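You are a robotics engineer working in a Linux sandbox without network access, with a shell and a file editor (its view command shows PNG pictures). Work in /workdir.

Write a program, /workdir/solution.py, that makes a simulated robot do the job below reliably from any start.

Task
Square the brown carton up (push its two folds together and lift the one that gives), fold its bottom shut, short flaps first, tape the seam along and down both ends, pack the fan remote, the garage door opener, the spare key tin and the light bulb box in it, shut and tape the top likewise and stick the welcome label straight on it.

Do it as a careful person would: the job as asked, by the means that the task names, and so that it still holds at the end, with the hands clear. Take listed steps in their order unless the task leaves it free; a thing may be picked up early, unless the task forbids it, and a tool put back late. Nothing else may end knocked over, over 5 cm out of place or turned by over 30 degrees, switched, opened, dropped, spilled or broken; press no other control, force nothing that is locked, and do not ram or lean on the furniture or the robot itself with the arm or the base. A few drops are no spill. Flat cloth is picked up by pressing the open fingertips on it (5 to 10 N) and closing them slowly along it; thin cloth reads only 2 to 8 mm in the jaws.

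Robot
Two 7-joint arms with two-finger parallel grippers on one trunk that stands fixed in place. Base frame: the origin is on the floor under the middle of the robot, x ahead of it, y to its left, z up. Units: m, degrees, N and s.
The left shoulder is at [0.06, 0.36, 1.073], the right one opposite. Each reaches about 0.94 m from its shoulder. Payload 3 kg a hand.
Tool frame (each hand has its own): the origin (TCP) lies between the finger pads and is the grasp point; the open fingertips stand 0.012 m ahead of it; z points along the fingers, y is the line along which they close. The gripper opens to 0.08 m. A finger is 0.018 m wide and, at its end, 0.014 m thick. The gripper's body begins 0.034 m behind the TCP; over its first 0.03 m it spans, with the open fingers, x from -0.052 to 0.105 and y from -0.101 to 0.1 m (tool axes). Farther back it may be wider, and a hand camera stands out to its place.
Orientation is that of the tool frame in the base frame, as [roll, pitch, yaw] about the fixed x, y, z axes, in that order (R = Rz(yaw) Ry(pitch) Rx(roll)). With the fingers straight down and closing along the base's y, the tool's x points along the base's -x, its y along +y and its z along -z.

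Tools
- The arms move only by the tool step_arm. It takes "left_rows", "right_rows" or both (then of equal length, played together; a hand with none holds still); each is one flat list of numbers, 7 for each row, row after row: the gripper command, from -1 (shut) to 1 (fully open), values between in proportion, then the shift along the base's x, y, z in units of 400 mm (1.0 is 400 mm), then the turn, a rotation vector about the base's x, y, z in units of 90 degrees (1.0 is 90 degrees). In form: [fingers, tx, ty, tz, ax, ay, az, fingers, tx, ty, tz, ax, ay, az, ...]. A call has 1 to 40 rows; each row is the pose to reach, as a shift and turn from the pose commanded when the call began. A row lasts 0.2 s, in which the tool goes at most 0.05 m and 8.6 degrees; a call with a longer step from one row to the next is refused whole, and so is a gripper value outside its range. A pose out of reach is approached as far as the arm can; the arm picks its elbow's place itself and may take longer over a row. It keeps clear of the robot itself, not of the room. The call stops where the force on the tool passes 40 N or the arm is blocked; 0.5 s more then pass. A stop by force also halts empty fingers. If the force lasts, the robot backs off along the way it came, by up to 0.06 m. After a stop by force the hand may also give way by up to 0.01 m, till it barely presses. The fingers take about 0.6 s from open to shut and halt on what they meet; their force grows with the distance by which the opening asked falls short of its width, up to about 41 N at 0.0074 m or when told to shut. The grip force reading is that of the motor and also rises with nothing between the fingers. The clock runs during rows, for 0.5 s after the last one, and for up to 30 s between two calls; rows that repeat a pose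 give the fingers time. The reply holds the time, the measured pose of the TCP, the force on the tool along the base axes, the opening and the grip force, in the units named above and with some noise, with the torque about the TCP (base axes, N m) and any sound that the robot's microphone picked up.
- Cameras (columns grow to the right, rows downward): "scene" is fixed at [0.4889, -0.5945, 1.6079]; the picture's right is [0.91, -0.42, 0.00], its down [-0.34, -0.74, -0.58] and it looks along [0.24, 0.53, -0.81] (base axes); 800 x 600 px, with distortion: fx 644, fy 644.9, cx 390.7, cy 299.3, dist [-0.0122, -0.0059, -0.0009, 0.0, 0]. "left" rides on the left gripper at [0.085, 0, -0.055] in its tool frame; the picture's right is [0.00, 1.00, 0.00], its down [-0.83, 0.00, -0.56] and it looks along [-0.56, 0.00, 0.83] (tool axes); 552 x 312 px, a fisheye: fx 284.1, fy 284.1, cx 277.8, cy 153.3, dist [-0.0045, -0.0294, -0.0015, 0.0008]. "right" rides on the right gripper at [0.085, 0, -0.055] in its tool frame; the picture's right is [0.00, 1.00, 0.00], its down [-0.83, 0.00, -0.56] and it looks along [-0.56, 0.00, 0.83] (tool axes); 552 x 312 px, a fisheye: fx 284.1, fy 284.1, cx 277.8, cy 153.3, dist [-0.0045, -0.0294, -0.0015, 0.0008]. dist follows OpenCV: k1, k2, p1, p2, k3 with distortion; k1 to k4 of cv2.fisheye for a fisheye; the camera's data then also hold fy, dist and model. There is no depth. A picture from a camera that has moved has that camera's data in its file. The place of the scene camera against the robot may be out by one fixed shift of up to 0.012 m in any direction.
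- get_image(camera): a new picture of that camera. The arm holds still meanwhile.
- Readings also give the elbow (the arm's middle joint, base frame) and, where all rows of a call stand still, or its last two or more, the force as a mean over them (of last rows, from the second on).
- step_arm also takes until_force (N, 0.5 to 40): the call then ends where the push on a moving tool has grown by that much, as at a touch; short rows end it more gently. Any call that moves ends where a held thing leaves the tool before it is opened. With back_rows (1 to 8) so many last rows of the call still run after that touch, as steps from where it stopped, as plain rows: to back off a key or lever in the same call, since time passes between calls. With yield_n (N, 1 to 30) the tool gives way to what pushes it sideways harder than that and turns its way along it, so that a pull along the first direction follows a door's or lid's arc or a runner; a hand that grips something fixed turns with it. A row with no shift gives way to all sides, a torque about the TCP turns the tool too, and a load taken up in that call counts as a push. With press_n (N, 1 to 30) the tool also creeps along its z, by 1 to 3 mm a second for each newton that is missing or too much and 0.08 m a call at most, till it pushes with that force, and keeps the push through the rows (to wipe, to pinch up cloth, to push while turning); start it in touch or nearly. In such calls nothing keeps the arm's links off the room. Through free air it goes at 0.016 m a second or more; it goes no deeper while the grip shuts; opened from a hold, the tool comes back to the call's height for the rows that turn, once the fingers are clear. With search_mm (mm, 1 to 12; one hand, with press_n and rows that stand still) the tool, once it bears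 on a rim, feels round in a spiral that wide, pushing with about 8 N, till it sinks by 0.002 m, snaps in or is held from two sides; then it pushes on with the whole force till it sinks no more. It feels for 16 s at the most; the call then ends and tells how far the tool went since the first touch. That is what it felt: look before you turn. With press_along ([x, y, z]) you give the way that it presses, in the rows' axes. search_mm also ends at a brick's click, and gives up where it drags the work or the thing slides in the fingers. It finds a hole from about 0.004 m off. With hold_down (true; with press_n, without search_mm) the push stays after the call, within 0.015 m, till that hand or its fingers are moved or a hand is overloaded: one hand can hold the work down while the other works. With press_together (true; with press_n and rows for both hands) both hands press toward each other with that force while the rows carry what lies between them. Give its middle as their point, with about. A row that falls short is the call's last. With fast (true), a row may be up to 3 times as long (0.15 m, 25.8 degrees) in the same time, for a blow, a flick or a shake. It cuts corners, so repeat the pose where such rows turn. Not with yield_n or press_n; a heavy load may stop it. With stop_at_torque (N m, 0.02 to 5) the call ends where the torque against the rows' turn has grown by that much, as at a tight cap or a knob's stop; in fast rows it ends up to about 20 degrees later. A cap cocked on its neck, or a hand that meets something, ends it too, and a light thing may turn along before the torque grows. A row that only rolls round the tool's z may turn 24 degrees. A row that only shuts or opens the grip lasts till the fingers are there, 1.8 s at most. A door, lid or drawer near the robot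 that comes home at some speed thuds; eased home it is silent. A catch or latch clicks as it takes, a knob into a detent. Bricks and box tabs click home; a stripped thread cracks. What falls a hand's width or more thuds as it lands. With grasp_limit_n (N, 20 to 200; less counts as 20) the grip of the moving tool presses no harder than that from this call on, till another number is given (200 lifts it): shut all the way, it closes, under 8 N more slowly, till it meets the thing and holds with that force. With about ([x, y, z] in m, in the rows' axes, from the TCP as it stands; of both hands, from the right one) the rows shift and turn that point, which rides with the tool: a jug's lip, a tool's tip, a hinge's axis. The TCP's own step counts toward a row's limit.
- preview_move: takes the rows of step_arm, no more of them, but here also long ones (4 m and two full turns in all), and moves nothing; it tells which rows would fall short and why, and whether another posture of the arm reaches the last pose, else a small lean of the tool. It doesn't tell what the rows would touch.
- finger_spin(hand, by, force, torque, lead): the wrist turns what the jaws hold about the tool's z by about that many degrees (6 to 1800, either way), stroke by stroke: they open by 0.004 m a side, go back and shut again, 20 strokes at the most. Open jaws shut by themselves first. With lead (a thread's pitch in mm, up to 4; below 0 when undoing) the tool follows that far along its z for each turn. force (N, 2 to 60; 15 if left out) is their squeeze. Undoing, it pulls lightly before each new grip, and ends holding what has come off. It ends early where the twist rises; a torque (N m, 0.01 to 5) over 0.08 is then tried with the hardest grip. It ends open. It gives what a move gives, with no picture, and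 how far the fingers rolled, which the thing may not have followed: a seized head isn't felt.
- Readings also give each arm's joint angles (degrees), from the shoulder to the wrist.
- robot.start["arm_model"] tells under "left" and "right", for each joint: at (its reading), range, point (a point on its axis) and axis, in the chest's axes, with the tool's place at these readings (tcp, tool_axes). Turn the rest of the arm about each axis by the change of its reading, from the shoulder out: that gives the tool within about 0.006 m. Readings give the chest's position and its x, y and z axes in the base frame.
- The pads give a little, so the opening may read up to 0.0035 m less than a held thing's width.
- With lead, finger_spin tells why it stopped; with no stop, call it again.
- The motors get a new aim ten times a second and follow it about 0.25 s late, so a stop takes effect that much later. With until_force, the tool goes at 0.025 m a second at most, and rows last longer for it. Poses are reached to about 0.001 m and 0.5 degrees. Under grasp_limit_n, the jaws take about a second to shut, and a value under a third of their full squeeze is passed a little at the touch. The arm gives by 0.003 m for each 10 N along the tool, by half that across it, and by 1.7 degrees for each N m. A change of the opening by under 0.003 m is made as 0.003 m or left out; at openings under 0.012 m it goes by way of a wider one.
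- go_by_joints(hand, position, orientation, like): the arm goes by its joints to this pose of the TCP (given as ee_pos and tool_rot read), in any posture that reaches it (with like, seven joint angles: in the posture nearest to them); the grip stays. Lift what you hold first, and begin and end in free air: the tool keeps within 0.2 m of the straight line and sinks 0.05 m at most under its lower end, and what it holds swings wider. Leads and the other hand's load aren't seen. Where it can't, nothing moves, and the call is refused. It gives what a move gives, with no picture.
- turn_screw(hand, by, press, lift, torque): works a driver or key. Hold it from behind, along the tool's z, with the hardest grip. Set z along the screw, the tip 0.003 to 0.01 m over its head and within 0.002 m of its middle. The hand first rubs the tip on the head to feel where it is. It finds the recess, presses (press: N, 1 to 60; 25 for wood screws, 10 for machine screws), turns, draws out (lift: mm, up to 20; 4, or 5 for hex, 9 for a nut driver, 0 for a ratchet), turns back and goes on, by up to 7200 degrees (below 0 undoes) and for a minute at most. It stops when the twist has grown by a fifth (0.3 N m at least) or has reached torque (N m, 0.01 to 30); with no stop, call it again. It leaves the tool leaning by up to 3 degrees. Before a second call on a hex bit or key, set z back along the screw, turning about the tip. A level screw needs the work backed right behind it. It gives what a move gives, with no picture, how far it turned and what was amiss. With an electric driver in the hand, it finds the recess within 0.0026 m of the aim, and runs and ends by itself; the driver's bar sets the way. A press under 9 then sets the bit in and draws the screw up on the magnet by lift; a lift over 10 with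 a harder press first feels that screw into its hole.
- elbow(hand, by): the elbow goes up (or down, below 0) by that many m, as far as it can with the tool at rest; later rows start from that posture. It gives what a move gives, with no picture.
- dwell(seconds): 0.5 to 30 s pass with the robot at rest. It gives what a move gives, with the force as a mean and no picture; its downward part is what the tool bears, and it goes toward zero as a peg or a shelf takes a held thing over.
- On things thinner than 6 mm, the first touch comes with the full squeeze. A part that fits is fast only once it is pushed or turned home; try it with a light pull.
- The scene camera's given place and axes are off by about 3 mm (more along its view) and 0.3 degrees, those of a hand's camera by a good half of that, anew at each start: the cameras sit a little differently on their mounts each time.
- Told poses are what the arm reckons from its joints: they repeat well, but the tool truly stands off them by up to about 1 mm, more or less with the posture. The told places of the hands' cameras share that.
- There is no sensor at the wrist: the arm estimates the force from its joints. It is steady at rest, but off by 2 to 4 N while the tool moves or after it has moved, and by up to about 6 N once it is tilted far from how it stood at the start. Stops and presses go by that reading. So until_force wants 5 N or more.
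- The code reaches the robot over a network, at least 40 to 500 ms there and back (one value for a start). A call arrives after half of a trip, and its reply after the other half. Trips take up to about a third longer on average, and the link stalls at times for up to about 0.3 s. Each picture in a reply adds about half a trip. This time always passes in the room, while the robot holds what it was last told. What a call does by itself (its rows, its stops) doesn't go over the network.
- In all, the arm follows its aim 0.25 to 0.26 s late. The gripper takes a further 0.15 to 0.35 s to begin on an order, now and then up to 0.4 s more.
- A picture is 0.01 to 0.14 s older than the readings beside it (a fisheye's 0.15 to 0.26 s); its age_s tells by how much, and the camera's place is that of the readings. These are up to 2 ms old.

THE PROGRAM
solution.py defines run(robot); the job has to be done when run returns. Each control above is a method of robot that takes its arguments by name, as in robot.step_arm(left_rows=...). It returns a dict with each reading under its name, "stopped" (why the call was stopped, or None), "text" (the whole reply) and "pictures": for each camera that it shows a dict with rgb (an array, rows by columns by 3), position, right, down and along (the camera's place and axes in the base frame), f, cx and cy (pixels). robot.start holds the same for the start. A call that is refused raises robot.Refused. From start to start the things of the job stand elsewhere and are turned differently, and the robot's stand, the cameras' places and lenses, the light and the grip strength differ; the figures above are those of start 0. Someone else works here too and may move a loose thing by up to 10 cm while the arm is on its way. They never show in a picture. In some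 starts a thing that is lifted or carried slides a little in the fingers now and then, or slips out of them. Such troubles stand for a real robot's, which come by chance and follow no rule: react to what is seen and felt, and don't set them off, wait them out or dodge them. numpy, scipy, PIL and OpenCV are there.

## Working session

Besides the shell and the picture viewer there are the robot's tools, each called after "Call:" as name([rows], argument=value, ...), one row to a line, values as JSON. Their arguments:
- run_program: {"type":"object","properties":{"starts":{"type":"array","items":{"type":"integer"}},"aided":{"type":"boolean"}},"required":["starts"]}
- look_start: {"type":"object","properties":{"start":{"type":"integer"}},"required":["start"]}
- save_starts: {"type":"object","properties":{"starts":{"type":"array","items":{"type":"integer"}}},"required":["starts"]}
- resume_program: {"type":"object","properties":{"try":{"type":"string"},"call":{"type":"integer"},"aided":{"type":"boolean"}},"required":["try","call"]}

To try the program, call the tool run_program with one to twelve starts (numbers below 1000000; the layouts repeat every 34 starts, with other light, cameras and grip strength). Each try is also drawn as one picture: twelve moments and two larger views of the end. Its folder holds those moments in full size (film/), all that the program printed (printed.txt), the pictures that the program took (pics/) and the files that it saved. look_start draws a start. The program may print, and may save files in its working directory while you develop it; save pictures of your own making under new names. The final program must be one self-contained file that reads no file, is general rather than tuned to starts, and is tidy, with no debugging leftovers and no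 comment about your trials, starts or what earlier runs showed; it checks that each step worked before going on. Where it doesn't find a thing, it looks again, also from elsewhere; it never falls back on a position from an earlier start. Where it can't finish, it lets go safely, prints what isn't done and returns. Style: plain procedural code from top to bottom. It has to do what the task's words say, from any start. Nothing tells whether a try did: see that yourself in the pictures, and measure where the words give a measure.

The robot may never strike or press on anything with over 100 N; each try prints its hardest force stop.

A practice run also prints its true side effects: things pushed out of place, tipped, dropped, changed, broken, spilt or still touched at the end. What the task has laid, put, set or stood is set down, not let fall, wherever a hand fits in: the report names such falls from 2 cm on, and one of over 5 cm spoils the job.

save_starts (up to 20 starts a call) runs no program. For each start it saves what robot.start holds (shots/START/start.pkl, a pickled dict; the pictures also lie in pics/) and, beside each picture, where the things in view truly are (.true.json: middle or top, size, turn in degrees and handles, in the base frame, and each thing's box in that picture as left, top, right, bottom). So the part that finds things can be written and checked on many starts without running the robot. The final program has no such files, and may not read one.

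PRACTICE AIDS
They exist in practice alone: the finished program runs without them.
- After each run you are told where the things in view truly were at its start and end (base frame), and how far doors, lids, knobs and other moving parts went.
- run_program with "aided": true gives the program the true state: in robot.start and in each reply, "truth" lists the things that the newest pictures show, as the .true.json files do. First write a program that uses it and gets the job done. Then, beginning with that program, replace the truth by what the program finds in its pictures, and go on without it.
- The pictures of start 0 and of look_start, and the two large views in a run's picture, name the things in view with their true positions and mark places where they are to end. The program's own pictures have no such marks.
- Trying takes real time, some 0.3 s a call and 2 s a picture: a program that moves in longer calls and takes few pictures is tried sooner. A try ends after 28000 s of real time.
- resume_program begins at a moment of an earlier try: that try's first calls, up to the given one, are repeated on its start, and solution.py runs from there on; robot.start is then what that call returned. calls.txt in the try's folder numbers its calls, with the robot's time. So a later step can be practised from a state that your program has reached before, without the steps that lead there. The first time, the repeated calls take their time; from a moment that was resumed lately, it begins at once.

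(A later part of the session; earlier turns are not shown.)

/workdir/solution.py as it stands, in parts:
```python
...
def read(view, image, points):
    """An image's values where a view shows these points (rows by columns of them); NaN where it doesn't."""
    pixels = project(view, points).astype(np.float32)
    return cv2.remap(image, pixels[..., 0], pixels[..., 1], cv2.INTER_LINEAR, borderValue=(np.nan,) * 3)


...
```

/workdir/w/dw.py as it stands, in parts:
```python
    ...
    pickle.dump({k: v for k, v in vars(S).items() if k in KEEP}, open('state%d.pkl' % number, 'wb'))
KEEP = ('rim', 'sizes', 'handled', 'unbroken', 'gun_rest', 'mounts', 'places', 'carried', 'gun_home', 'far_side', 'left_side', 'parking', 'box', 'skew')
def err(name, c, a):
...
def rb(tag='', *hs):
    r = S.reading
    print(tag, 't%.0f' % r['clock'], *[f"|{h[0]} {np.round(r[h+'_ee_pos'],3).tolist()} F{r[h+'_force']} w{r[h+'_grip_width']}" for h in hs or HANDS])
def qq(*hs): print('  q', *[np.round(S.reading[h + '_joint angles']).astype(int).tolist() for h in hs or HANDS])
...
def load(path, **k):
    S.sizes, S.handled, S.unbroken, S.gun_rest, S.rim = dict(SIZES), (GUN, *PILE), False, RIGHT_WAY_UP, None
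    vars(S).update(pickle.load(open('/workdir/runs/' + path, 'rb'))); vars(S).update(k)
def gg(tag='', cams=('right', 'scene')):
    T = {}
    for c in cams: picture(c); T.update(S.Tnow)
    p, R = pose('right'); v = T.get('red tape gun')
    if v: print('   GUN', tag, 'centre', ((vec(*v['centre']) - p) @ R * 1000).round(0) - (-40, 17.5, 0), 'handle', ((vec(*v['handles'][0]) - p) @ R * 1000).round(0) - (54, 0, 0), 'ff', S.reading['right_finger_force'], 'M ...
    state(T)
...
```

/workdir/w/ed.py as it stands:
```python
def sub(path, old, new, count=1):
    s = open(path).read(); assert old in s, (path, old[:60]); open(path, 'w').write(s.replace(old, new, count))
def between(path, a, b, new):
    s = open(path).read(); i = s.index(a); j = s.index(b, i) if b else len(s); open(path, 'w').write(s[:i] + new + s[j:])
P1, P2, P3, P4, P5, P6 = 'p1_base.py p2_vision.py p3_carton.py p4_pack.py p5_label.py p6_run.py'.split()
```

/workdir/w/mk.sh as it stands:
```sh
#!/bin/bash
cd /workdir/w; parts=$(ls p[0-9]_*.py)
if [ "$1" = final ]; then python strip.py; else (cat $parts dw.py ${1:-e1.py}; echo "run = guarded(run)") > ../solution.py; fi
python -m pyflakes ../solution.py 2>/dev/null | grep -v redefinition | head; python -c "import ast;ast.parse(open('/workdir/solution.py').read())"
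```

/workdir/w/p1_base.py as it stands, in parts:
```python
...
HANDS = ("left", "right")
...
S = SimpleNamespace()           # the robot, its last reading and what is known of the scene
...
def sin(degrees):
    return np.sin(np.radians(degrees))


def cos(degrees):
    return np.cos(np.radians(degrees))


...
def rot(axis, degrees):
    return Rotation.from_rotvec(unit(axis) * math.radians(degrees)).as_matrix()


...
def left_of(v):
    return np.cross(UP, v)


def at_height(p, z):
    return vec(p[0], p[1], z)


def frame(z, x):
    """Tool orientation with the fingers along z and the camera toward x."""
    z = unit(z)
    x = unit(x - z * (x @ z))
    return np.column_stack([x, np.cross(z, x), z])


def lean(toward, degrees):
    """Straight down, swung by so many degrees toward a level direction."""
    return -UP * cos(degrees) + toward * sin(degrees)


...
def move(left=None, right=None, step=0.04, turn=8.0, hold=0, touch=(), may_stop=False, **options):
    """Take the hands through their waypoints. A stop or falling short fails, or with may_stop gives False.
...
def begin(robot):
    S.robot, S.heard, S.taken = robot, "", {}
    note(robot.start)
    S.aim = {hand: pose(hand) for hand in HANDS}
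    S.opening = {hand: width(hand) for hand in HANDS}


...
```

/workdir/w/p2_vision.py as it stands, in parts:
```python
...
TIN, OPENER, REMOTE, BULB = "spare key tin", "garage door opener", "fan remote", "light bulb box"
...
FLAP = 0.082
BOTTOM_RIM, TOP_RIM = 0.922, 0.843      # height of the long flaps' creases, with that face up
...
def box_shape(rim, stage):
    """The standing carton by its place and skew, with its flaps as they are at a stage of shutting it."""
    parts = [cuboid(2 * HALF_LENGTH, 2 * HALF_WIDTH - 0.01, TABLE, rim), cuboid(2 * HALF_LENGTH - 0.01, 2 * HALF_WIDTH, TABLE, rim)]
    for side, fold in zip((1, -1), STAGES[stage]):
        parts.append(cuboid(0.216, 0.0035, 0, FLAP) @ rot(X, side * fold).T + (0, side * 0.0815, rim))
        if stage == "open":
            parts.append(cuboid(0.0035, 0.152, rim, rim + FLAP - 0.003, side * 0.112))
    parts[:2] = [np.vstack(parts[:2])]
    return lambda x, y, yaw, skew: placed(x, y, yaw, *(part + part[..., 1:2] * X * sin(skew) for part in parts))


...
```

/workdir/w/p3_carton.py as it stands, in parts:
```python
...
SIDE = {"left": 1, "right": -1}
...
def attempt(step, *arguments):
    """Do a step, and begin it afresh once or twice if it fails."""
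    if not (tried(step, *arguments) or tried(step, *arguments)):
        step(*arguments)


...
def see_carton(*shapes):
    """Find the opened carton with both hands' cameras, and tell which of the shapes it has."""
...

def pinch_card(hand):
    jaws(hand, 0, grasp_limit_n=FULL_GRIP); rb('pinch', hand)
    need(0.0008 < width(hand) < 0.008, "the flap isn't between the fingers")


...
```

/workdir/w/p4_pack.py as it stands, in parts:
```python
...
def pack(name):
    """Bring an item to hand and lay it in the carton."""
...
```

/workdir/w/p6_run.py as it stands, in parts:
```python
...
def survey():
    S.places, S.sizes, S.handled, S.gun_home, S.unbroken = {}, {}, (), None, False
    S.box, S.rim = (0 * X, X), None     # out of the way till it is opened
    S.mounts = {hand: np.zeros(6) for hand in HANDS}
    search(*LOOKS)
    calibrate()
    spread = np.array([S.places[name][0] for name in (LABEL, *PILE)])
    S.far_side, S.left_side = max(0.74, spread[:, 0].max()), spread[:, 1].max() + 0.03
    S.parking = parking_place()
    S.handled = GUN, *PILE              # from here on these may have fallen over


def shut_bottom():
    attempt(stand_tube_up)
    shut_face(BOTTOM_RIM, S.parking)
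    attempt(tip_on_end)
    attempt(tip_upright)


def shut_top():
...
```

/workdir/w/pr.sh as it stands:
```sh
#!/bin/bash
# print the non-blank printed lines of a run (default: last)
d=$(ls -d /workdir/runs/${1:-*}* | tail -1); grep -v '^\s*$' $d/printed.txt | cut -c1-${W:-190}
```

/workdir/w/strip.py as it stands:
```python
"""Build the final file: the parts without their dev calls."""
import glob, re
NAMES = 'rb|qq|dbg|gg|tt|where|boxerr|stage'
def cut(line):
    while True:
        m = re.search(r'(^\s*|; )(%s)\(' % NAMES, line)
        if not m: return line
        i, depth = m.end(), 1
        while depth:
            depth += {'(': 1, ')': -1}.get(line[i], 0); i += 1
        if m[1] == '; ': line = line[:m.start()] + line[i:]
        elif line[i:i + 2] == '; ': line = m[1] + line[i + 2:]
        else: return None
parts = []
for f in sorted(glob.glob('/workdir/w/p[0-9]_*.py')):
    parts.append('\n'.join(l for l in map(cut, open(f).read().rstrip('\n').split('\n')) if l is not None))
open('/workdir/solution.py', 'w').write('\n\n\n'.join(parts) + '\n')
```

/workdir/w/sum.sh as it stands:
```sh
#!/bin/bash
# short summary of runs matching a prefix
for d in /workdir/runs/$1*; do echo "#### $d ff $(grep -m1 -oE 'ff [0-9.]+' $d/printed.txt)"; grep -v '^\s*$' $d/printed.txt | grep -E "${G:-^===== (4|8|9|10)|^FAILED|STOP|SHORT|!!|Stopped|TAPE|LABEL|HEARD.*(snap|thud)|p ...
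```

```bash
cd /workdir/w; for s in 212 217; do ./pr.sh 117_start$s | sed -n '/===== 4/,$p' | grep -vE '^  q|  pic' | cut -c1-175 | head -19; done; for s in 210 211 212 213 214 215 216 217 218 219; do echo $s; ./pr.sh 117_start$s | sed -n '/===== 4/,/===== 8/p' | grep -E "^BOX|^low|^set" | awk '/^BOX/{b=$0} /^low/{print substr(b,1,88); printf "%s  ", $0; getline; print}' | sed 's/BOX \[[^]]*\]//' | cut -c1-170 | head -4; done
```

```text
===== 4 packing the spare key tin t863 call 339
   carton [0.89]
BOX [ 0.5988 -0.4004] yaw 10.8 skew 1.2 err [-0.5  0.3] -0.2 true skew 1.3  btf=3.9 bw=88.7 ftf=3.4 ltf=0.2 rtf=0.4
   locate spare key tin sure 1.05 [0.5561 0.0551] -43.1 err [ 0.1 -0.9] -0.1 z0.752 tilt 0
grip t888 |l [0.556, 0.055, 0.759] F[-3.5, -0.4, -0.6] w0.0496
set t895 |l [0.64, -0.145, 0.758] F[-2.1, -2.1, 0.3] w0.0716
   locate spare key tin sure 0.97 [ 0.639  -0.1456] 0.1 err [-1.  -0.6] 0.1 z0.752 tilt 0
grip t913 |r [0.614, -0.146, 0.766] F[-0.1, 1.3, 3.6] w0.0496
   STOP stopped in row 5 (right hand): the held thing left the tool; the commanded pose is now the measured one
Letting go, as the spare key tin has slipped out of the fingers.
FAILED Failed('the spare key tin has slipped out of the fingers') ['fetch_and_put:1606', 'put_in_carton:1596', 'go:172', 'move:1772', 'move:163']
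 t916 |l [0.42, 0.3, 1.12] F[-2.4, 0.0, -1.4] w0.0797 |r [0.614, -0.146, 0.959] F[-1.5, 1.0, 1.4] w0.0198
   carton [0.9]
BOX [ 0.599  -0.4002] yaw 10.7 skew 1.2 err [-0.3  0.5] -0.3 true skew 1.3  btf=3.9 bw=88.7 ftf=3.4 rtf=0.4
INSIDE 0.000 0.000
   spare key tin {'centre': [0.578, -0.216, 0.752], 'size': [0.08, 0.05, 0.024], 'yaw': 95.0, 'tilt': 180, 'foot_top_z': [0.74, 0.764]}
   locate spare key tin sure 0.29 [ 0.6154 -0.2115] -85.4 err [37.4  4.5] -0.4 z0.752 tilt 180
   fallen spare key tin [1.08 0.36] [ 0.5771 -0.2173] -85 [0.08  0.05  0.024] err [-0.9 -1.3] 0.2 z0.752 tilt 180
   locate spare key tin sure 0.30 [ 0.6133 -0.2142] -85.2 err [35.3  1.8] -0.2 z0.752 tilt 180
===== 4 packing the spare key tin t1039 call 443
   carton [0.85]
BOX [ 0.5985 -0.4035] yaw 7.6 skew 1.1 err [-1.1 -2.5] -0.4 true skew 1.4  btf=5.9 bw=88.6 ftf=1.1 rtf=1.2
   locate spare key tin sure 1.01 [0.7    0.0686] 1.8 err [ 0.  -1.4] -0.2 z0.752 tilt 0
grip t1062 |l [0.679, 0.068, 0.758] F[-0.5, 1.4, -0.3] w0.0498
set t1069 |l [0.619, -0.175, 0.759] F[-1.3, 3.5, 1.3] w0.0717
   locate spare key tin sure 1.04 [ 0.6409 -0.1751] -0.3 err [ 0.9 -0.1] -0.3 z0.752 tilt 0
grip t1085 |r [0.616, -0.176, 0.766] F[0.2, -0.1, -1.3] w0.0498
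low t1098 |r [0.6, -0.419, 0.794] F[-0.1, 1.0, 1.6] w0.0498
set t1101 |r [0.601, -0.42, 0.782] F[-0.1, 0.8, 1.0] w0.0658
   carton [0.02]
   carton [0.06]
   carton [0.05]
   carton [0.08]
   carton [0.]
   carton [0.06]
   carton [0.06]
   carton [0.02]
   carton [0.02]
210
 yaw 8.9 skew 0.3 err [-0.1 -1.5] -0.1 true skew 0.2  btf=0.2 bw=89
low t637 |r [0.6, -0.417, 0.793] F[1.7, -0.8, 0.1] w0.0497  set t640 |r [0.601, -0.417, 0.781] F[1.3, 0.0, -1.0] w0.0657
 yaw 8.8 skew 0.2 err [ 0.6 -1.2] -0.2 true skew 0.2  btf=-1.1 bw=8
low t729 |r [0.597, -0.388, 0.793] F[1.4, 0.9, 0.9] w0.0445  set t732 |r [0.596, -0.388, 0.781] F[1.0, 0.3, -0.2] w0.0614
211
 yaw 7.6 skew 1.3 err [-2.3 -0.2] 0.6 true skew 1.4  btf=0.9 bw=88.
low t568 |r [0.603, -0.416, 0.794] F[-1.6, 0.0, -0.9] w0.0499  set t570 |r [0.604, -0.416, 0.781] F[-0.7, 0.2, -0.8] w0.0658
 yaw 7.7 skew 1.4 err [-1.   0.1] 0.7 true skew 1.4  btf=-1.2 bw=88
low t649 |r [0.598, -0.385, 0.793] F[-0.1, -1.4, -1.1] w0.0444  set t651 |r [0.599, -0.385, 0.781] F[-1.4, -1.6, -0.9] w0.0614
212
 yaw 10.7 skew 1.2 err [-0.3  0.5] -0.3 true skew 1.3  btf=3.9 bw=8
low t1000 |r [0.602, -0.415, 0.794] F[1.5, 0.5, 3.2] w0.0477  set t1002 |r [0.603, -0.416, 0.78] F[-0.3, -0.9, 2.8] w0.0657
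213
 yaw 7.6 skew -0.8 err [-0.6  1.6] -0.4 true skew -0.7  btf=1.2 bw=
low t769 |r [0.601, -0.415, 0.794] F[0.8, 1.6, -0.5] w0.0498  set t772 |r [0.601, -0.415, 0.781] F[1.3, 0.0, -0.9] w0.0658
 yaw 7.9 skew -0.8 err [-0.   0.9] -0.1 true skew -0.7  btf=-1.5 bw
low t892 |r [0.597, -0.384, 0.793] F[1.7, -0.7, -1.4] w0.0445  set t894 |r [0.597, -0.383, 0.781] F[1.5, -1.7, -1.0] w0.0605
214
 yaw 7.8 skew -0.5 err [-0.3  1.6] -0.2 true skew -0.4  btf=0.9 bw=
low t736 |r [0.603, -0.414, 0.793] F[-0.3, 1.4, 0.8] w0.0495  set t738 |r [0.602, -0.415, 0.781] F[1.3, 1.3, 2.3] w0.0655
 yaw 8.1 skew -0.6 err [-0.9  1.9] 0.1 true skew -0.4  btf=-1.5 bw=
low t894 |r [0.597, -0.383, 0.793] F[-0.4, 2.1, 3.2] w0.0445  set t897 |r [0.596, -0.382, 0.781] F[-1.0, 1.7, 2.1] w0.0605
215
 yaw 6.7 skew 1.9 err [-0.7 -1. ] -0.3 true skew 1.8  btf=1 bw=88.2
low t574 |r [0.601, -0.417, 0.793] F[0.7, -3.6, -2.9] w0.0499  set t576 |r [0.6, -0.418, 0.782] F[-1.1, -3.2, -1.5] w0.0659
 yaw 6.9 skew 2.3 err [-0.9 -1. ] -0.1 true skew 1.8  btf=-1.5 bw=8
low t651 |r [0.597, -0.388, 0.793] F[2.2, -1.5, -1.3] w0.0445  set t653 |r [0.596, -0.388, 0.781] F[1.8, -0.4, -0.1] w0.0605
216
 yaw 9.0 skew 0.6 err [0.4 0.4] 0.0 true skew 0.6  btf=-0 bw=89.4 f
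low t701 |r [0.602, -0.415, 0.792] F[-1.1, 0.8, 0.2] w0.0496  set t704 |r [0.603, -0.416, 0.782] F[0.3, 2.3, -0.7] w0.0656
 yaw 9.8 skew 0.6 err [ 1.1 -0.1] -0.2 true skew 0.6  btf=-1.5 bw=8
low t792 |r [0.597, -0.386, 0.792] F[-0.5, 0.0, 1.6] w0.0445  set t795 |r [0.597, -0.386, 0.781] F[-1.0, 2.1, 0.0] w0.0605
217
 yaw 7.6 skew 1.1 err [-1.1 -2.5] -0.4 true skew 1.4  btf=5.9 bw=88
low t1098 |r [0.6, -0.419, 0.794] F[-0.1, 1.0, 1.6] w0.0498  set t1101 |r [0.601, -0.42, 0.782] F[-0.1, 0.8, 1.0] w0.0658
218
 yaw 7.8 skew 1.3 err [0.3 2. ] -0.2 true skew 1.3  btf=0.3 bw=88.7
low t552 |r [0.601, -0.414, 0.793] F[0.3, -1.3, 0.8] w0.0497  set t554 |r [0.601, -0.415, 0.781] F[-0.1, -1.1, 1.8] w0.0658
 yaw 8.0 skew 1.3 err [0.6 1.4] 0.0 true skew 1.3  btf=-1.2 bw=88.7
low t631 |r [0.596, -0.383, 0.793] F[-0.5, -1.0, 0.9] w0.0444  set t633 |r [0.597, -0.382, 0.782] F[0.1, -0.2, 0.9] w0.0605
219
 yaw 7.5 skew 0.2 err [0.3 0.8] -0.5 true skew 0.2  btf=0.7 bw=89.8
low t582 |r [0.603, -0.415, 0.794] F[1.7, 1.2, 0.6] w0.0498  set t584 |r [0.602, -0.415, 0.781] F[-0.4, -0.2, 0.1] w0.0658
 yaw 7.5 skew 0.4 err [-0.3  1.2] -0.5 true skew 0.2  btf=-1.4 bw=8
low t672 |r [0.599, -0.382, 0.793] F[0.4, 1.3, 1.5] w0.0446  set t675 |r [0.598, -0.383, 0.781] F[0.6, 1.7, 1.1] w0.0606
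```

```bash
cd /workdir/w; cat > x1.py <<'E'
from ed import *
sub(P3, '''def pinch_card(hand):''', '''def spread_long_flaps(fold=20):
    """Bend both long top flaps a little outward, so that they don't cling to a hand that is drawn out of the carton."""
    see_carton(box_shape(TOP_RIM, "open"))
    centre, along = S.box

    def fingers(hand, fold, up):
        outward = SIDE[hand] * left_of(along)
        R = frame(lean(-outward, 40), outward)
        edge = at_height(centre + outward * (0.08 + FLAP * sin(fold)), TOP_RIM + FLAP * cos(fold) + up)
        return edge + R @ (-0.009, 0, 0.008), R, 0.08

    def both(*stations, **options):
        move(*([fingers(hand, *station) for station in stations] for hand in HANDS), **options)

    both((60, 0.15), (-10, 0.04)); qq()
    both((-10, 0), (0, 0), (fold, 0), step=0.008, hold=5); rb('spread'); gg('', ('scene',))
    both((-5, 0), (-5, 0.04), (60, 0.15), step=0.02)


def pinch_card(hand):''')
E
PYTHONPATH=. python x1.py; cat > e1.py <<'E'
def run(robot):
    begin(robot); load('117_start217/state4.pkl')
    for f in (16, 20, 25):
        spread_long_flaps(f)
    pack(TIN)
E
./mk.sh; for s in 212 217; do ./pr.sh 117_start$s | sed -n '/===== 3/,/===== 4/p' | grep -E "^on|^rolled|Letting|^BOX|^stage" | sed -E 's/BOX \[[^]]*\]//; s/err.*true skew//' | cut -c1-120 | grep -B2 -m2 -E "[bf]tf=[2-9]"; done
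```

```text
 yaw 8.8 skew -0.2  -1.3  bbf=90.3 bw=88.7 fbf=90.3 lbf=90.9 lw=91.3 rbf=90.5
rolled t835 |l [0.649, -0.295, 0.895] F[-4.4, 12.7, 0.8] w0.0403 |r [0.677, -0.488, 0.898] F[4.4, -11.7, 0.6] w0.04
 yaw 9.4 skew 2.2  -1.3  bbf=90.3 btf=3.9 bw=88.7 ftf=3.4 lbf=90 ltf=0.2 lw=91.3
 yaw 7.5 skew 0.4  -1.4  bbf=90.3 bw=88.6 fbf=90.3 lbf=90.6 lw=91.4 rbf=90.3
rolled t1013 |l [0.652, -0.296, 0.897] F[-1.9, 14.3, 1.6] w0.0403 |r [0.674, -0.489, 0.9] F[1.2, -12.3, 5.3] w0.0402
 yaw 6.8 skew 2.0  -1.4  bbf=90.3 btf=6 bw=88.6 ftf=1.1 lbf=90 ltf=0.1 lw=91.4
```

Call:
resume_program(try="117_start217", call=443, aided=true)

```text
start 217: the program ran to its end; ended at 1152 s after 54 calls; force stops 0; side effects: none; picture: runs/118_start217/film.png
truly, at the start (base frame, m): brown carton middle [0.665, -0.11, 0.742], turned -90.0 degrees; fan remote middle [0.566, 0.068, 0.75], turned -150.0 degrees; brown carton inside top [0.62, -0.11, 0.823], turned -90.0 degrees; garage door opener middle [0.513, 0.209, 0.75], turned -78.0 degrees; spare key tin middle [0.7, 0.07, 0.752], turned 2.0 degrees; light bulb box middle [0.695, 0.24, 0.759], turned 180.0 degrees; welcome label middle [0.805, 0.13, 0.815], turned -90.0 degrees; brown carton front bottom flap middle [0.574, -0.11, 0.742], turned to 0.0 degrees (shut 90.0, open 0.0); brown carton left bottom flap middle [0.578, -0.08, 0.748], turned to 0.0 degrees (shut 90.0, open 0.0); brown carton back bottom flap middle [0.574, -0.27, 0.751], turned to 0.0 degrees (shut 90.0, open 0.0); brown carton right bottom flap middle [0.578, -0.3, 0.745], turned to -0.0 degrees (shut 90.0, open 0.0); brown carton left wall middle [0.665, -0.08, 0.748], turned to 2.0 degrees (shut 90.0, open 0.0); globe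 bulb middle [0.58, 0.488, 0.772], turned -90.0 degrees; brown carton back wall middle [0.665, -0.27, 0.751], turned to 178.0 degrees (shut 90.0, open 0.0); brown carton right wall middle [0.665, -0.3, 0.745], turned to 2.0 degrees (shut 90.0, open 0.0); finial nut middle [0.58, 0.532, 0.774], turned -90.0 degrees
truly, at the end (base frame, m): brown carton middle [0.609, -0.485, 0.792], turned -173.0 degrees; fan remote middle [0.566, 0.068, 0.75], turned -150.0 degrees; brown carton inside top [0.599, -0.404, 0.748], turned -173.0 degrees; garage door opener middle [0.513, 0.209, 0.75], turned -78.0 degrees; spare key tin middle [0.607, -0.443, 0.756], turned -83.0 degrees; light bulb box middle [0.695, 0.24, 0.759], turned 180.0 degrees; welcome label middle [0.805, 0.13, 0.815], turned -90.0 degrees; brown carton front top flap middle [0.609, -0.492, 0.883], turned to -9.6 degrees (shut 90.0, open 0.0); brown carton back top flap middle [0.592, -0.317, 0.883], turned to -8.1 degrees (shut 90.0, open 0.0); brown carton left top flap middle [0.712, -0.39, 0.88], turned to 0.1 degrees (shut 90.0, open 0.0); brown carton right top flap middle [0.49, -0.418, 0.88], turned to 1.2 degrees (shut 90.0, open 0.0); brown carton back wall middle [0.592, -0.323, 0.792], turned to 88.6 degrees (shut 90.0, open 0.0); brown carton left wall middle [0.712, -0.39, 0.792], turned to 91.4 degrees (shut 90.0, open 0.0); brown carton right wall middle [0.49, -0.418, 0.792], turned to 91.4 degrees (shut 90.0, open 0.0); brown carton left bottom flap middle [0.671, -0.394, 0.746], turned to 89.9 degrees (shut 90.0, open 0.0); brown carton front bottom flap middle [0.604, -0.445, 0.742], turned to 90.2 degrees (shut 90.0, open 0.0)
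truly, parts that move: brown carton front bottom flap turns from 90 (shut) to 0 (open) degrees: 0 at the start, -0.2 to 90.4 on the way, 90.2 at the end; brown carton left bottom flap turns from 90 (shut) to 0 (open) degrees: 0 at the start, 0 to 150.8 on the way, 89.9 at the end; brown carton back bottom flap turns from 90 (shut) to 0 (open) degrees: 0 at the start, 0 to 90.3 on the way, 90.1 at the end; brown carton right bottom flap turns from 90 (shut) to 0 (open) degrees: -0 at the start, -0 to 150.8 on the way, 89.9 at the end; brown carton left wall turns from 90 (shut) to 0 (open) degrees: 2 at the start, 2 to 135 on the way, 91.4 at the end; brown carton back wall turns from 90 (shut) to 0 (open) degrees: 178 at the start, 45 to 178 on the way, 88.6 at the end; brown carton right wall turns from 90 (shut) to 0 (open) degrees: 2 at the start, 2 to 135 on the way, 91.4 at the end; brown carton right top flap turns from 90 (shut) to 0 (open) degrees: -0 at the start, -1.2 to 1.5 on the way, 1.2 at the end
ht
   carton [0.71]
BOX [ 0.6031 -0.4056] yaw 7.0 skew 1.5 err [ 2.  -1.7] -0.0 true skew 1.4  btf=-8.1 bw=88.6 ftf=-9.6 rtf=1.2
  pic 17 right
INSIDE 0.000 0.064
   spare key tin {'centre': [0.607, -0.443, 0.756], 'size': [0.08, 0.05, 0.024], 'yaw': -83.0, 'tilt': 0, 'foot_top_z': [0.743, 0.768]}
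```

```bash
cd /workdir/w; ./pr.sh 118 | grep -vE '  pic' | cut -c1-175 | head -50
```

```text
   carton [0.87]
BOX [ 0.5986 -0.4036] yaw 7.7 skew 1.1 err [-1.  -2.6] -0.3 true skew 1.4  btf=5.9 bw=88.6 ftf=1.1 rtf=1.2
  q [38, 62, 25, 54, 2, 34, -40] [-31, 20, 11, 110, 32, 74, -134]
spread t1052 |l [0.586, -0.314, 0.924] F[1.4, -3.6, 5.4] w0.08 |r [0.611, -0.492, 0.923] F[-0.4, 4.8, 2.4] w0.0798
  bbf=90.2 btf=-11.9 bw=88.6 ftf=-15.8 lbf=89.9 ltf=0.1 lw=91.4 rbf=89.9 rtf=1.2 rw=91.4
   carton [0.88]
BOX [ 0.601  -0.4049] yaw 7.2 skew 0.9 err [-0.1 -2.1] 0.2 true skew 1.4  btf=0.9 bw=88.6 ftf=-3.4 rtf=1.2
  q [38, 64, 26, 51, 2, 35, -41] [-29, 20, 9, 110, 33, 74, -134]
spread t1065 |l [0.588, -0.31, 0.921] F[2.7, -3.6, 4.1] w0.08 |r [0.612, -0.498, 0.92] F[-0.7, 4.1, 3.3] w0.0798
  bbf=90.2 btf=-17.4 bw=88.6 fbf=90.2 ftf=-20.2 ltf=0.1 lw=91.4 rbf=89.9 rtf=1.2 rw=91.4
   carton [0.73]
BOX [ 0.6024 -0.404 ] yaw 6.9 skew 1.3 err [ 1.3 -1.1] -0.1 true skew 1.4  btf=-4.9 bw=88.6 ftf=-7 rtf=1.2
  q [37, 64, 27, 52, 1, 34, -41] [-30, 20, 10, 110, 33, 74, -133]
spread t1077 |l [0.59, -0.304, 0.918] F[1.7, -4.0, 1.6] w0.08 |r [0.615, -0.504, 0.917] F[0.6, 4.7, 3.8] w0.0798
  bbf=90.1 btf=-22.1 bw=88.6 fbf=90.2 ftf=-24.9 lbf=89.9 ltf=0.1 lw=91.4 rtf=1.2 rw=91.4
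   carton [0.66]
BOX [ 0.6018 -0.4037] yaw 6.9 skew 1.7 err [ 1.7 -0.8] -0.1 true skew 1.4  btf=-8.2 bw=88.6 ftf=-9.7 rtf=1.2
   locate spare key tin sure 1.03 [0.7012 0.0684] 1.8 err [ 1.2 -1.6] -0.2 z0.752 tilt 0
grip t1100 |l [0.68, 0.068, 0.758] F[0.9, 2.5, 1.3] w0.0498
set t1106 |l [0.618, -0.174, 0.758] F[2.0, 2.0, 0.4] w0.0718
   locate spare key tin sure 1.02 [ 0.6396 -0.1752] 0.2 err [ 1.6 -0.2] 0.2 z0.752 tilt 0
grip t1122 |r [0.615, -0.175, 0.766] F[-0.8, 0.9, -0.3] w0.0498
low t1136 |r [0.605, -0.42, 0.794] F[-0.3, 0.2, -0.6] w0.0498
set t1138 |r [0.604, -0.419, 0.781] F[0.0, 0.2, 0.7] w0.0658
   carton [0.71]
BOX [ 0.6031 -0.4056] yaw 7.0 skew 1.5 err [ 2.  -1.7] -0.0 true skew 1.4  btf=-8.1 bw=88.6 ftf=-9.6 rtf=1.2
INSIDE 0.000 0.064
   spare key tin {'centre': [0.607, -0.443, 0.756], 'size': [0.08, 0.05, 0.024], 'yaw': -83.0, 'tilt': 0, 'foot_top_z': [0.743, 0.768]}
```

```bash
cd /workdir/w; cat > x1.py <<'E'
from ed import *
sub(P3, 'def spread_long_flaps(fold=20):', 'def spread_long_flaps():')
sub(P3, '''(0, 0), (fold, 0), step=0.008, hold=5); rb('spread'); gg('', ('scene',))
''', '''(0, 0), (19, 0), step=0.008, hold=5); rb('spread')
    S.splay = 4
''')
sub(P2, 'rot(X, side * fold).T', 'rot(X, side * (fold or -S.splay)).T')
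sub(P6, 'S.box, S.rim = (0 * X, X), None     #', 'S.box, S.rim, S.splay = (0 * X, X), None, 0     #')
sub(P6, '''    attempt(tip_upright)
''', '''    attempt(tip_upright)
    attempt(spread_long_flaps)
''')
sub('dw.py', "KEEP = ('rim',", "KEEP = ('splay', 'rim',")
sub('dw.py', "    S.sizes, S.handled, S.unbroken, S.gun_rest, S.rim =", "    S.splay = 0\n    S.sizes, S.handled, S.unbroken, S.gun_rest, S.rim =")
E
PYTHONPATH=. python x1.py; G='Letting|STOP|SHORT|HEARD.*(thud)|TAPE|LABEL|^on' W=130 N=30 ./sum.sh 117 | grep -v "held thing left" | cut -c1-130
```

```text
#### /workdir/runs/117_start210 ff ff 35.6
on t110 |r [0.604, -0.325, 0.764] F[-2.1, -0.5, 9.9] w0.08
TAPE [1. 1. 1.]
TAPE [1. 1. 1.]
LABEL -0.0013214126942077535 0.0414481242750385 0.1424433689611284
#### /workdir/runs/117_start211 ff ff 21.0
on t94 |r [0.629, -0.259, 0.766] F[-0.6, -2.9, 9.5] w0.08
TAPE [1. 1. 1.]
on t511 |l [0.724, 0.063, 0.78] F[1.0, 1.8, 9.5] w0.0
TAPE [1. 1. 1.]
LABEL -0.0008357314890538437 0.03970960525389978 0.07076343564698995
#### /workdir/runs/117_start212 ff ff 25.1
on t96 |r [0.649, -0.231, 0.765] F[-2.0, -0.5, 10.3] w0.08
   HEARD t360 heard: thud
Letting go, as the tape gun has slipped out of the fingers.
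on t409 |r [0.613, -0.235, 0.954] F[-1.6, 0.5, 7.6] w0.0797
on t436 |r [0.814, -0.269, 0.869] F[-1.5, -0.4, 9.6] w0.0
on t474 |r [0.737, -0.252, 0.806] F[-4.4, -0.3, 10.0] w0.0505
on t497 |r [0.76, -0.22, 0.81] F[-3.2, -1.1, 9.9] w0.0496
on t523 |r [0.77, -0.166, 0.81] F[-1.8, 0.1, 10.1] w0.0499
   SHORT t568 |l [0.42, 0.301, 1.121] F[-0.7, -1.5, 0.9] w0.08 |r [0.624, -0.788, 1.08] F[-0.8, 0.0, -3.4] w0.022
Letting go, as a move of the right hand ended early (out of reach).
   SHORT t569 |l [0.42, 0.301, 1.121] F[0.1, -1.2, 1.2] w0.08 |r [0.625, -0.786, 1.101] F[-2.1, 1.8, -3.2] w0.022
on t657 |r [0.6, -0.505, 0.952] F[0.1, 0.9, 6.8] w0.0797
TAPE [1. 1. 1.]
Letting go, as the spare key tin has slipped out of the fingers.
#### /workdir/runs/117_start213 ff ff 31.2
on t97 |r [0.609, -0.327, 0.765] F[-2.2, -1.7, 9.6] w0.0798
on t119 |r [0.587, -0.41, 0.765] F[-2.9, -1.0, 10.7] w0.0801
   STOP stopped in row 10 (right hand): the force on the tool passed its limit at 40 N (the readings are from after the stop); the
Letting go, as the tape gun has slipped out of the fingers.
Letting go, as the tape gun has slipped out of the fingers.
TAPE [1. 1. 1.]
Letting go, as the garage door opener isn't in the fingers.
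Letting go, as the tape gun has slipped out of the fingers.
Letting go, as the tape gun has slipped out of the fingers.
TAPE [1. 1. 1.]
LABEL 0.00026242474305259534 0.040634175654596524 0.4072571445804929
#### /workdir/runs/117_start214 ff ff 25.3
on t102 |r [0.749, -0.324, 0.764] F[-4.0, 0.6, 9.8] w0.08
   HEARD t378 heard: thud
Letting go, as the tape gun has slipped out of the fingers.
Letting go, as the tape gun has slipped out of the fingers.
on t435 |r [0.731, -0.67, 0.865] F[-0.7, 1.3, 10.1] w0.0
TAPE [1. 1. 1.]
Letting go, as the garage door opener has slipped out of the fingers.
on t938 |l [0.611, 0.052, 0.772] F[-2.3, 1.4, 7.7] w0.0
TAPE [1. 1. 1.]
LABEL -0.0014941714755339153 0.04302735940474162 -0.09890786151655462
#### /workdir/runs/117_start215 ff ff 43.9
on t91 |r [0.692, -0.264, 0.766] F[-0.2, 0.2, 8.6] w0.0797
TAPE [1. 1. 1.]
Letting go, as the spare key tin isn't in the fingers.
TAPE [1. 1. 1.]
LABEL -0.002781523393748003 0.04131648705427811 0.1319235152633489
#### /workdir/runs/117_start216 ff ff 26.3
   HEARD t75 heard: thud
Letting go, as the tape gun has slipped out of the fingers.
on t129 |r [0.549, -0.346, 0.765] F[-4.6, 0.1, 10.0] w0.08
Letting go, as the tape gun has slipped out of the fingers.
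on t517 |r [0.733, -0.754, 0.809] F[-5.2, 0.4, 10.3] w0.0502
TAPE [1. 1. 1.]
TAPE [1. 1. 1.]
LABEL -0.0015643213502101881 0.04030702354849906 0.09177528796879564
#### /workdir/runs/117_start217 ff ff 21.4
on t90 |r [0.666, -0.223, 0.765] F[-1.8, -0.4, 10.3] w0.08
Letting go, as the tape gun has slipped out of the fingers.
on t432 |r [0.806, -0.365, 0.859] F[-2.1, 0.1, 9.8] w0.0
on t464 |r [0.576, -0.215, 0.948] F[-1.0, -1.1, 7.8] w0.0795
on t499 |r [0.598, -0.503, 0.949] F[0.3, -0.2, 8.2] w0.0795
on t534 |r [0.765, -0.434, 0.806] F[-0.7, -0.6, 10.4] w0.0502
   HEARD t731 heard: thud
Letting go, as the tape gun has slipped out of the fingers.
TAPE [0.86 0.   1.  ]
   HEARD t818 heard: thud
Letting go, as the tape gun has slipped out of the fingers.
TAPE [1. 1. 1.]
#### /workdir/runs/117_start218 ff ff 22.9
on t91 |r [0.719, -0.27, 0.764] F[-3.1, 0.1, 10.7] w0.0799
TAPE [1. 1. 1.]
on t498 |l [0.754, 0.02, 0.779] F[-1.7, 0.3, 7.4] w0.0
on t752 |l [0.825, 0.196, 0.793] F[-1.4, -1.8, 7.7] w0.0007
TAPE [1. 1. 1.]
LABEL -0.0011300142031614026 0.04093860879584936 0.0067956018253525485
#### /workdir/runs/117_start219 ff ff 26.9
on t94 |r [0.656, -0.22, 0.765] F[-1.3, 1.1, 9.9] w0.08
TAPE [1. 1. 1.]
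on t518 |r [0.881, -0.036, 0.779] F[1.7, 1.1, 6.9] w0.0
TAPE [1. 1. 1.]
LABEL 0.0017645693620809207 0.04156858204617278 -0.49144397944459506
```

```bash
cd /workdir/w; ./mk.sh final; cd ..; wc solution.py; grep -nE "\b(rb|qq|dbg|gg|tt|where|boxerr|stage|err|pickle|open)\(" solution.py; awk 'length>130{n++} length>145{print FILENAME": "FNR": "length} END{print n}' solution.py; grep -n "#" solution.py | grep -v "# -----" | cut -c1-200; python - <<'E'
import ast,re
s=open('/workdir/solution.py').read(); t=ast.parse(s)
names=[n.name for n in t.body if isinstance(n,ast.FunctionDef)]+[x.id for n in t.body if isinstance(n,ast.Assign) for tg in n.targets for x in ast.walk(tg) if isinstance(x,ast.Name)]
print('unused',[n for n in names if len(re.findall(r'\b'+n+r'\b',s))<2])
import builtins, symtable
g=set(names)|set(dir(builtins))|{'itertools','math','namedtuple','SimpleNamespace','cv2','np','block_diag','least_squares','Rotation','Failed'}
def walk(tb):
    for sy in tb.get_symbols():
        if sy.is_global() and sy.is_referenced() and sy.get_name() not in g: print('undefined',tb.get_name(),sy.get_name())
        if tb.get_type()=='function' and sy.is_local() and not sy.is_referenced() and sy.get_name() not in('_','.0') and not any(sy.get_name() in c.get_identifiers() or any(sy.get_name() in d.get_identifiers() for d in c.get_children()) for c in tb.get_children()): print('unused local',tb.get_name(),sy.get_name())
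    for c in tb.get_children(): walk(c)
walk(symtable.symtable(s,'s','exec'))
E
```

```text
 1780 10992 82469 solution.py
249:    return np.where(np.asarray(unseen)[..., None], -1000.0, pixels)
298:    restored = np.where(rgb[..., 0] > 248, np.maximum(r, g + np.minimum(0.2, 0.55 * (g - b))), r)    # red is the first to burn out
383:    return np.where(steps.max(1) > 0.45, edge, np.nan), np.isfinite(profile).all(1)
9
18:TIP = 0.012                     # fingertips ahead of the TCP
20:S = SimpleNamespace()           # the robot, its last reading and what is known of the scene
254:# Ranges of log brightness, log red/green and log green/blue, all relative to the table's grey.
264:    "pale": ((0.0, 1.5), (-0.04, 0.11), (0.26, 0.7)),           # yellow under glare
298:    restored = np.where(rgb[..., 0] > 248, np.maximum(r, g + np.minimum(0.2, 0.55 * (g - b))), r)    # red is the first to burn out
409:        effect = np.column_stack([effect, np.ones(len(effect))])        # the last unknown is how far blur swells the outline
439:# How the tape gun can come to rest: its roll about its length, and its pitch.
444:# To find a thing: patches (tints, weight, region) at a height, within an extent, on cells of some size.
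445:# To place it exactly: parts whose outline is the edge of some tints.
547:        radius += 0.12                  # its middle may lie beyond either end of its handle
581:BOTTOM_RIM, TOP_RIM = 0.922, 0.843      # height of the long flaps' creases, with that face up
584:# How far the left and the right long flap are bent at each stage of shutting a face.
631:TAPING_POSTURE = (-41, 43, 20, 73, 48, 107, 57)      # keeps the right elbow off the left wrist
768:# The hand, and its camera's height over the things, bearing from them and level distance.
937:GUN_GRIPS = {RIGHT_WAY_UP: (-0.04, -0.0175), ON_ITS_BACK: (-0.051, 0.0175)}     # along and across it from its middle
938:ROLLER = vec(-0.1825, -0.0335, 0)   # in the tool frame
941:ASIDE_SPOTS = vec(0.6, -0.14, 0), vec(0.6, -0.51, 0)     # for the carton, while a gun behind it is fetched
943:GRIP_LEAN = rot(Y, -16)         # lets the handle's end bear on the hand, so that the heavy nose can't sag
1008:                    lead = 0 if flat else by * 0.16         # pressed at its leading rim, the roll tips instead of sliding
1072:SEAM_YAW = 9                    # for taping and packing: keeps the right arm within its reach at both ends
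1329:TAPE_END = 0.047                # how far down the walls the tape goes: the two strips must not meet
1399:    for out in np.interp(S.reading["right_finger_force"], [20, 28], [-0.008, 0]) - vec(0, 0.005, 0.01):     # a weak grip gives more
1481:RELAY_SPOTS = [vec(x, y, 0) for x in (0.64, 0.62, 0.6, 0.57) for y in (-0.19, -0.175, -0.16, -0.145)]     # by choice far from the edge
1483:HAND_OFFSET = 0.016             # of the TCP from the carton's middle, when the hand is inside it
1485:# In the order of packing: place across the carton, height above its floor, side of the hand's camera.
1486:# They make a narrow pile in the middle, which leaves room for the short flaps to be bent in.
1661:LABEL_PLACE = 0.04              # of its middle from the seam
1737:    S.box, S.rim, S.splay = (0 * X, X), None, 0     # out of the way till it is opened
1744:    S.handled = GUN, *PILE              # from here on these may have fallen over
unused ['run']
undefined top along
undefined top y
undefined top x
unused local move hold
unused local move p0
unused local move R0
unused local tinted view
unused local match view
unused local lambda u
unused local lambda v
unused local placed x
unused local placed y
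unused local placed yaw
unused local disc radius
unused local disc height
unused local disc along
unused local disc across
unused local locate scan
unused local weights yaw
unused local weights around
unused local misses points
unused local room_on_the_way points
unused local room_on_the_way by
unused local room_on_the_way turn
unused local genexpr hand
unused local genexpr hand
unused local genexpr hand
unused local round_edge edge
unused local round_edge radius
```

```bash
cd /workdir/w; cp ../solution.py final_119.txt
```

```text
(no output)
```

Call:
run_program(starts=[220,221,222,223,224,225,226,227,228,229])

```text
start 220: the program ran to its end; ended at 1224 s after 519 calls; force stops 0; side effects: none; picture: runs/119_start220/film.png
truly, at the start (base frame, m): brown carton middle [0.689, -0.161, 0.742], turned -104.0 degrees; fan remote middle [0.681, 0.037, 0.75], turned 175.0 degrees; brown carton inside top [0.646, -0.15, 0.823], turned -104.0 degrees; garage door opener middle [0.845, 0.228, 0.75], turned -14.0 degrees; spare key tin middle [0.646, 0.195, 0.752], turned 35.0 degrees; light bulb box middle [0.759, 0.153, 0.759], turned 100.0 degrees; welcome label middle [0.841, 0.086, 0.815], turned -96.0 degrees; brown carton back bottom flap middle [0.562, -0.294, 0.751], turned to 0.0 degrees (shut 90.0, open 0.0); brown carton back wall middle [0.65, -0.316, 0.751], turned to 178.0 degrees (shut 90.0, open 0.0); brown carton front bottom flap middle [0.6, -0.139, 0.742], turned to 0.0 degrees (shut 90.0, open 0.0); brown carton right bottom flap middle [0.558, -0.324, 0.745], turned to -0.0 degrees (shut 90.0, open 0.0); brown carton left bottom flap middle [0.611, -0.111, 0.748], turned to 0.0 degrees (shut 90.0, open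 0.0); brown carton left wall middle [0.696, -0.132, 0.748], turned to 2.0 degrees (shut 90.0, open 0.0); brown carton back top flap middle [0.739, -0.338, 0.751], turned to 0.0 degrees (shut 90.0, open 0.0); brown carton front top flap middle [0.778, -0.183, 0.742], turned to 0.0 degrees (shut 90.0, open 0.0); brown carton left top flap middle [0.781, -0.153, 0.748], turned to 0.0 degrees (shut 90.0, open 0.0)
truly, at the end (base frame, m): brown carton middle [0.599, -0.159, 0.792], turned 9.0 degrees; welcome label middle [0.607, -0.199, 0.845], turned -81.0 degrees; brown carton back top flap middle [0.617, -0.281, 0.843], turned to 90.3 degrees (shut 90.0, open 0.0); red tape gun middle [0.819, -0.475, 0.769], turned 30.0 degrees; brown carton back wall middle [0.623, -0.321, 0.792], turned to 89.6 degrees (shut 90.0, open 0.0); brown carton right top flap middle [0.681, -0.229, 0.839], turned to 90.4 degrees (shut 90.0, open 0.0); brown carton left top flap middle [0.541, -0.252, 0.839], turned to 90.7 degrees (shut 90.0, open 0.0); brown carton right wall middle [0.722, -0.223, 0.792], turned to 90.4 degrees (shut 90.0, open 0.0); brown carton front top flap middle [0.605, -0.2, 0.843], turned to 90.3 degrees (shut 90.0, open 0.0); brown carton left wall middle [0.501, -0.258, 0.792], turned to 90.4 degrees (shut 90.0, open 0.0)
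truly, parts that move: brown carton back bottom flap turns from 90 (shut) to 0 (open) degrees: 0 at the start, 0 to 90.4 on the way, 90.1 at the end; brown carton back wall turns from 90 (shut) to 0 (open) degrees: 178 at the start, 45 to 178 on the way, 89.6 at the end; brown carton front bottom flap turns from 90 (shut) to 0 (open) degrees: 0 at the start, 0 to 90.4 on the way, 90 at the end; brown carton right bottom flap turns from 90 (shut) to 0 (open) degrees: -0 at the start, -0 to 150.6 on the way, 89.8 at the end; brown carton left bottom flap turns from 90 (shut) to 0 (open) degrees: 0 at the start, 0 to 151.3 on the way, 89.8 at the end; brown carton left wall turns from 90 (shut) to 0 (open) degrees: 2 at the start, 2 to 135 on the way, 90.4 at the end; brown carton back top flap turns from 90 (shut) to 0 (open) degrees: 0 at the start, -18.5 to 90.4 on the way, 90.3 at the end; brown carton front top flap turns from 90 (shut) to 0 (open) degrees: 0 at the start, -18 to 90.4 on the way, 90.3 at the end
Letting go, as the garage door opener isn't in the fingers.
The carton is packed, taped and labelled.

start 221: the program ran to its end; ended at 1574 s after 671 calls; force stops 0; side effects: none; picture: runs/119_start221/film.png
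truly, at the start (base frame, m): brown carton middle [0.745, -0.287, 0.742], turned -78.0 degrees; fan remote middle [0.607, -0.073, 0.75], turned 156.0 degrees; brown carton inside top [0.701, -0.297, 0.823], turned -78.0 degrees; garage door opener middle [0.633, 0.022, 0.75], turned -81.0 degrees; spare key tin middle [0.723, -0.08, 0.752], turned -10.0 degrees; light bulb box middle [0.738, 0.046, 0.759], turned -87.0 degrees; welcome label middle [0.885, -0.076, 0.815], turned -79.0 degrees; brown carton left bottom flap middle [0.653, -0.276, 0.748], turned to 0.0 degrees (shut 90.0, open 0.0); brown carton front bottom flap middle [0.655, -0.307, 0.742], turned to 0.0 degrees (shut 90.0, open 0.0); brown carton left wall middle [0.738, -0.258, 0.748], turned to 2.0 degrees (shut 90.0, open 0.0); brown carton back bottom flap middle [0.689, -0.463, 0.751], turned to 0.0 degrees (shut 90.0, open 0.0); brown carton right bottom flap middle [0.699, -0.492, 0.745], turned to -0.0 degrees (shut 90.0, open 0.0)
truly, at the end (base frame, m): brown carton middle [0.602, -0.149, 0.792], turned 7.0 degrees; welcome label middle [0.608, -0.193, 0.845], turned -84.0 degrees; red tape gun middle [0.784, -0.636, 0.769], turned 23.0 degrees; brown carton back wall middle [0.617, -0.312, 0.792], turned to 88.4 degrees (shut 90.0, open 0.0); brown carton back top flap middle [0.612, -0.272, 0.843], turned to 90.2 degrees (shut 90.0, open 0.0); globe bulb middle [0.63, 0.338, 0.772], turned -90.0 degrees; brown carton right top flap middle [0.68, -0.221, 0.839], turned to 90.3 degrees (shut 90.0, open 0.0); brown carton left top flap middle [0.539, -0.24, 0.839], turned to 89.9 degrees (shut 90.0, open 0.0); brown carton back bottom flap middle [0.612, -0.272, 0.742], turned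 to 90.0 degrees (shut 90.0, open 0.0); small parts holder middle [0.63, 0.425, 0.75], turned -90.0 degrees; brown carton right wall middle [0.721, -0.218, 0.792], turned to 91.6 degrees (shut 90.0, open 0.0)
truly, parts that move: brown carton left bottom flap turns from 90 (shut) to 0 (open) degrees: 0 at the start, 0 to 150.9 on the way, 89.7 at the end; brown carton front bottom flap turns from 90 (shut) to 0 (open) degrees: 0 at the start, -0.3 to 90.3 on the way, 90 at the end; brown carton left wall turns from 90 (shut) to 0 (open) degrees: 2 at the start, 2 to 135 on the way, 91.6 at the end; brown carton back bottom flap turns from 90 (shut) to 0 (open) degrees: 0 at the start, 0 to 90.3 on the way, 90 at the end; brown carton right bottom flap turns from 90 (shut) to 0 (open) degrees: -0 at the start, -0 to 149.8 on the way, 89.7 at the end; brown carton back wall turns from 90 (shut) to 0 (open) degrees: 178 at the start, 45 to 178 on the way, 88.4 at the end; brown carton left top flap turns from 90 (shut) to 0 (open) degrees: 0 at the start, 0 to 150.3 on the way, 89.9 at the end; brown carton front top flap turns from 90 (shut) to 0 (open) degrees: 0 at the start, -17.6 to 90.3 on the way, 90.2 at the end
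Letting go, as a move of the right hand ended early (stopped in row 2 (right hand): the force on the tool changed by as much as was asked; the commanded pose now lies on the row's line, as far along as the tool got).
Letting go, as the spare key tin has slipped out of the fingers.
Letting go, as the garage door opener has slipped out of the fingers.
Letting go, as the tape gun has slipped out of the fingers.
Letting go, as the tape gun has slipped out of the fingers.
Letting go, as a move of the right hand ended early (stopped in row 2 (right hand): the force on the tool changed by as much as was asked; the commanded pose now lies on the row's line, as far along as the tool got).
Letting go, as a move of the right hand ended early (stopped in row 2 (right hand): the force on the tool changed by as much as was asked; the commanded pose now lies on the row's line, as far along as the tool got).
Letting go, as a move of the right hand ended early (stopped in row 2 (right hand): the force on the tool changed by as much as was asked; the commanded pose now lies on the row's line, as far along as the tool got).
The carton is packed, taped and labelled.

start 222: the program ran to its end; ended at 1312 s after 577 calls; force stops 0; side effects: none; picture: runs/119_start222/film.png
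truly, at the start (base frame, m): brown carton middle [0.658, -0.171, 0.742], turned -70.0 degrees; fan remote middle [0.487, 0.03, 0.75], turned -158.0 degrees; brown carton inside top [0.616, -0.186, 0.823], turned -70.0 degrees; garage door opener middle [0.526, 0.18, 0.75], turned 58.0 degrees; spare key tin middle [0.636, 0.054, 0.752], turned 12.0 degrees; light bulb box middle [0.622, 0.166, 0.759], turned 81.0 degrees; welcome label middle [0.774, 0.055, 0.815], turned -108.0 degrees; brown carton left bottom flap middle [0.566, -0.173, 0.748], turned to 0.0 degrees (shut 90.0, open 0.0); brown carton front bottom flap middle [0.572, -0.202, 0.742], turned to 0.0 degrees (shut 90.0, open 0.0); brown carton left wall middle [0.648, -0.143, 0.748], turned to 2.0 degrees (shut 90.0, open 0.0); brown carton back bottom flap middle [0.627, -0.353, 0.751], turned to 0.0 degrees (shut 90.0, open 0.0); brown carton right bottom flap middle [0.641, -0.38, 0.745], turned to -0.0 degrees (shut 90.0, open 0.0); brown carton back wall middle [0.713, -0.321, 0.751], turned to 178.0 degrees (shut 90.0, open 0.0); brown carton left top flap middle [0.73, -0.113, 0.748], turned to 0.0 degrees (shut 90.0, open 0.0); brown carton front top flap middle [0.744, -0.14, 0.742], turned to 0.0 degrees (shut 90.0, open 0.0); brown carton right wall middle [0.723, -0.35, 0.745], turned to 2.0 degrees (shut 90.0, open 0.0)
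truly, at the end (base frame, m): brown carton middle [0.599, -0.155, 0.792], turned 9.0 degrees; welcome label middle [0.608, -0.196, 0.845], turned -81.0 degrees; red tape gun middle [0.702, -0.554, 0.769], turned 3.0 degrees; brown carton back wall middle [0.623, -0.317, 0.792], turned to 90.0 degrees (shut 90.0, open 0.0); brown carton back top flap middle [0.617, -0.277, 0.843], turned to 90.3 degrees (shut 90.0, open 0.0); brown carton right top flap middle [0.681, -0.225, 0.839], turned to 90.5 degrees (shut 90.0, open 0.0); brown carton left top flap middle [0.54, -0.247, 0.839], turned to 90.7 degrees (shut 90.0, open 0.0); brown carton back bottom flap middle [0.617, -0.277, 0.742], turned to 90.0 degrees (shut 90.0, open 0.0); globe bulb middle [0.53, 0.438, 0.772], turned -90.0 degrees; brown carton front top flap middle [0.605, -0.195, 0.843], turned to 90.3 degrees (shut 90.0, open 0.0); brown carton right wall middle [0.721, -0.22, 0.792], turned to 90.0 degrees (shut 90.0, open 0.0); brown carton left wall middle [0.5, -0.253, 0.792], turned to 90.0 degrees (shut 90.0, open 0.0); finial nut middle [0.53, 0.482, 0.774], turned -90.0 degrees; center post middle [0.53, 0.525, 0.791], turned -90.0 degrees; small parts holder middle [0.53, 0.525, 0.75], turned -90.0 degrees
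truly, parts that move: brown carton left bottom flap turns from 90 (shut) to 0 (open) degrees: 0 at the start, 0 to 151.4 on the way, 89.8 at the end; brown carton front bottom flap turns from 90 (shut) to 0 (open) degrees: 0 at the start, -0.1 to 90.4 on the way, 90 at the end; brown carton left wall turns from 90 (shut) to 0 (open) degrees: 2 at the start, 2 to 134.7 on the way, 90 at the end; brown carton back bottom flap turns from 90 (shut) to 0 (open) degrees: 0 at the start, 0 to 90.4 on the way, 90 at the end; brown carton right bottom flap turns from 90 (shut) to 0 (open) degrees: -0 at the start, -0 to 151.1 on the way, 89.8 at the end; brown carton back wall turns from 90 (shut) to 0 (open) degrees: 178 at the start, 45.3 to 178 on the way, 90 at the end; brown carton left top flap turns from 90 (shut) to 0 (open) degrees: 0 at the start, 0 to 151.5 on the way, 90.7 at the end; brown carton front top flap turns from 90 (shut) to 0 (open) degrees: 0 at the start, -17.1 to 90.4 on the way, 90.3 at the end
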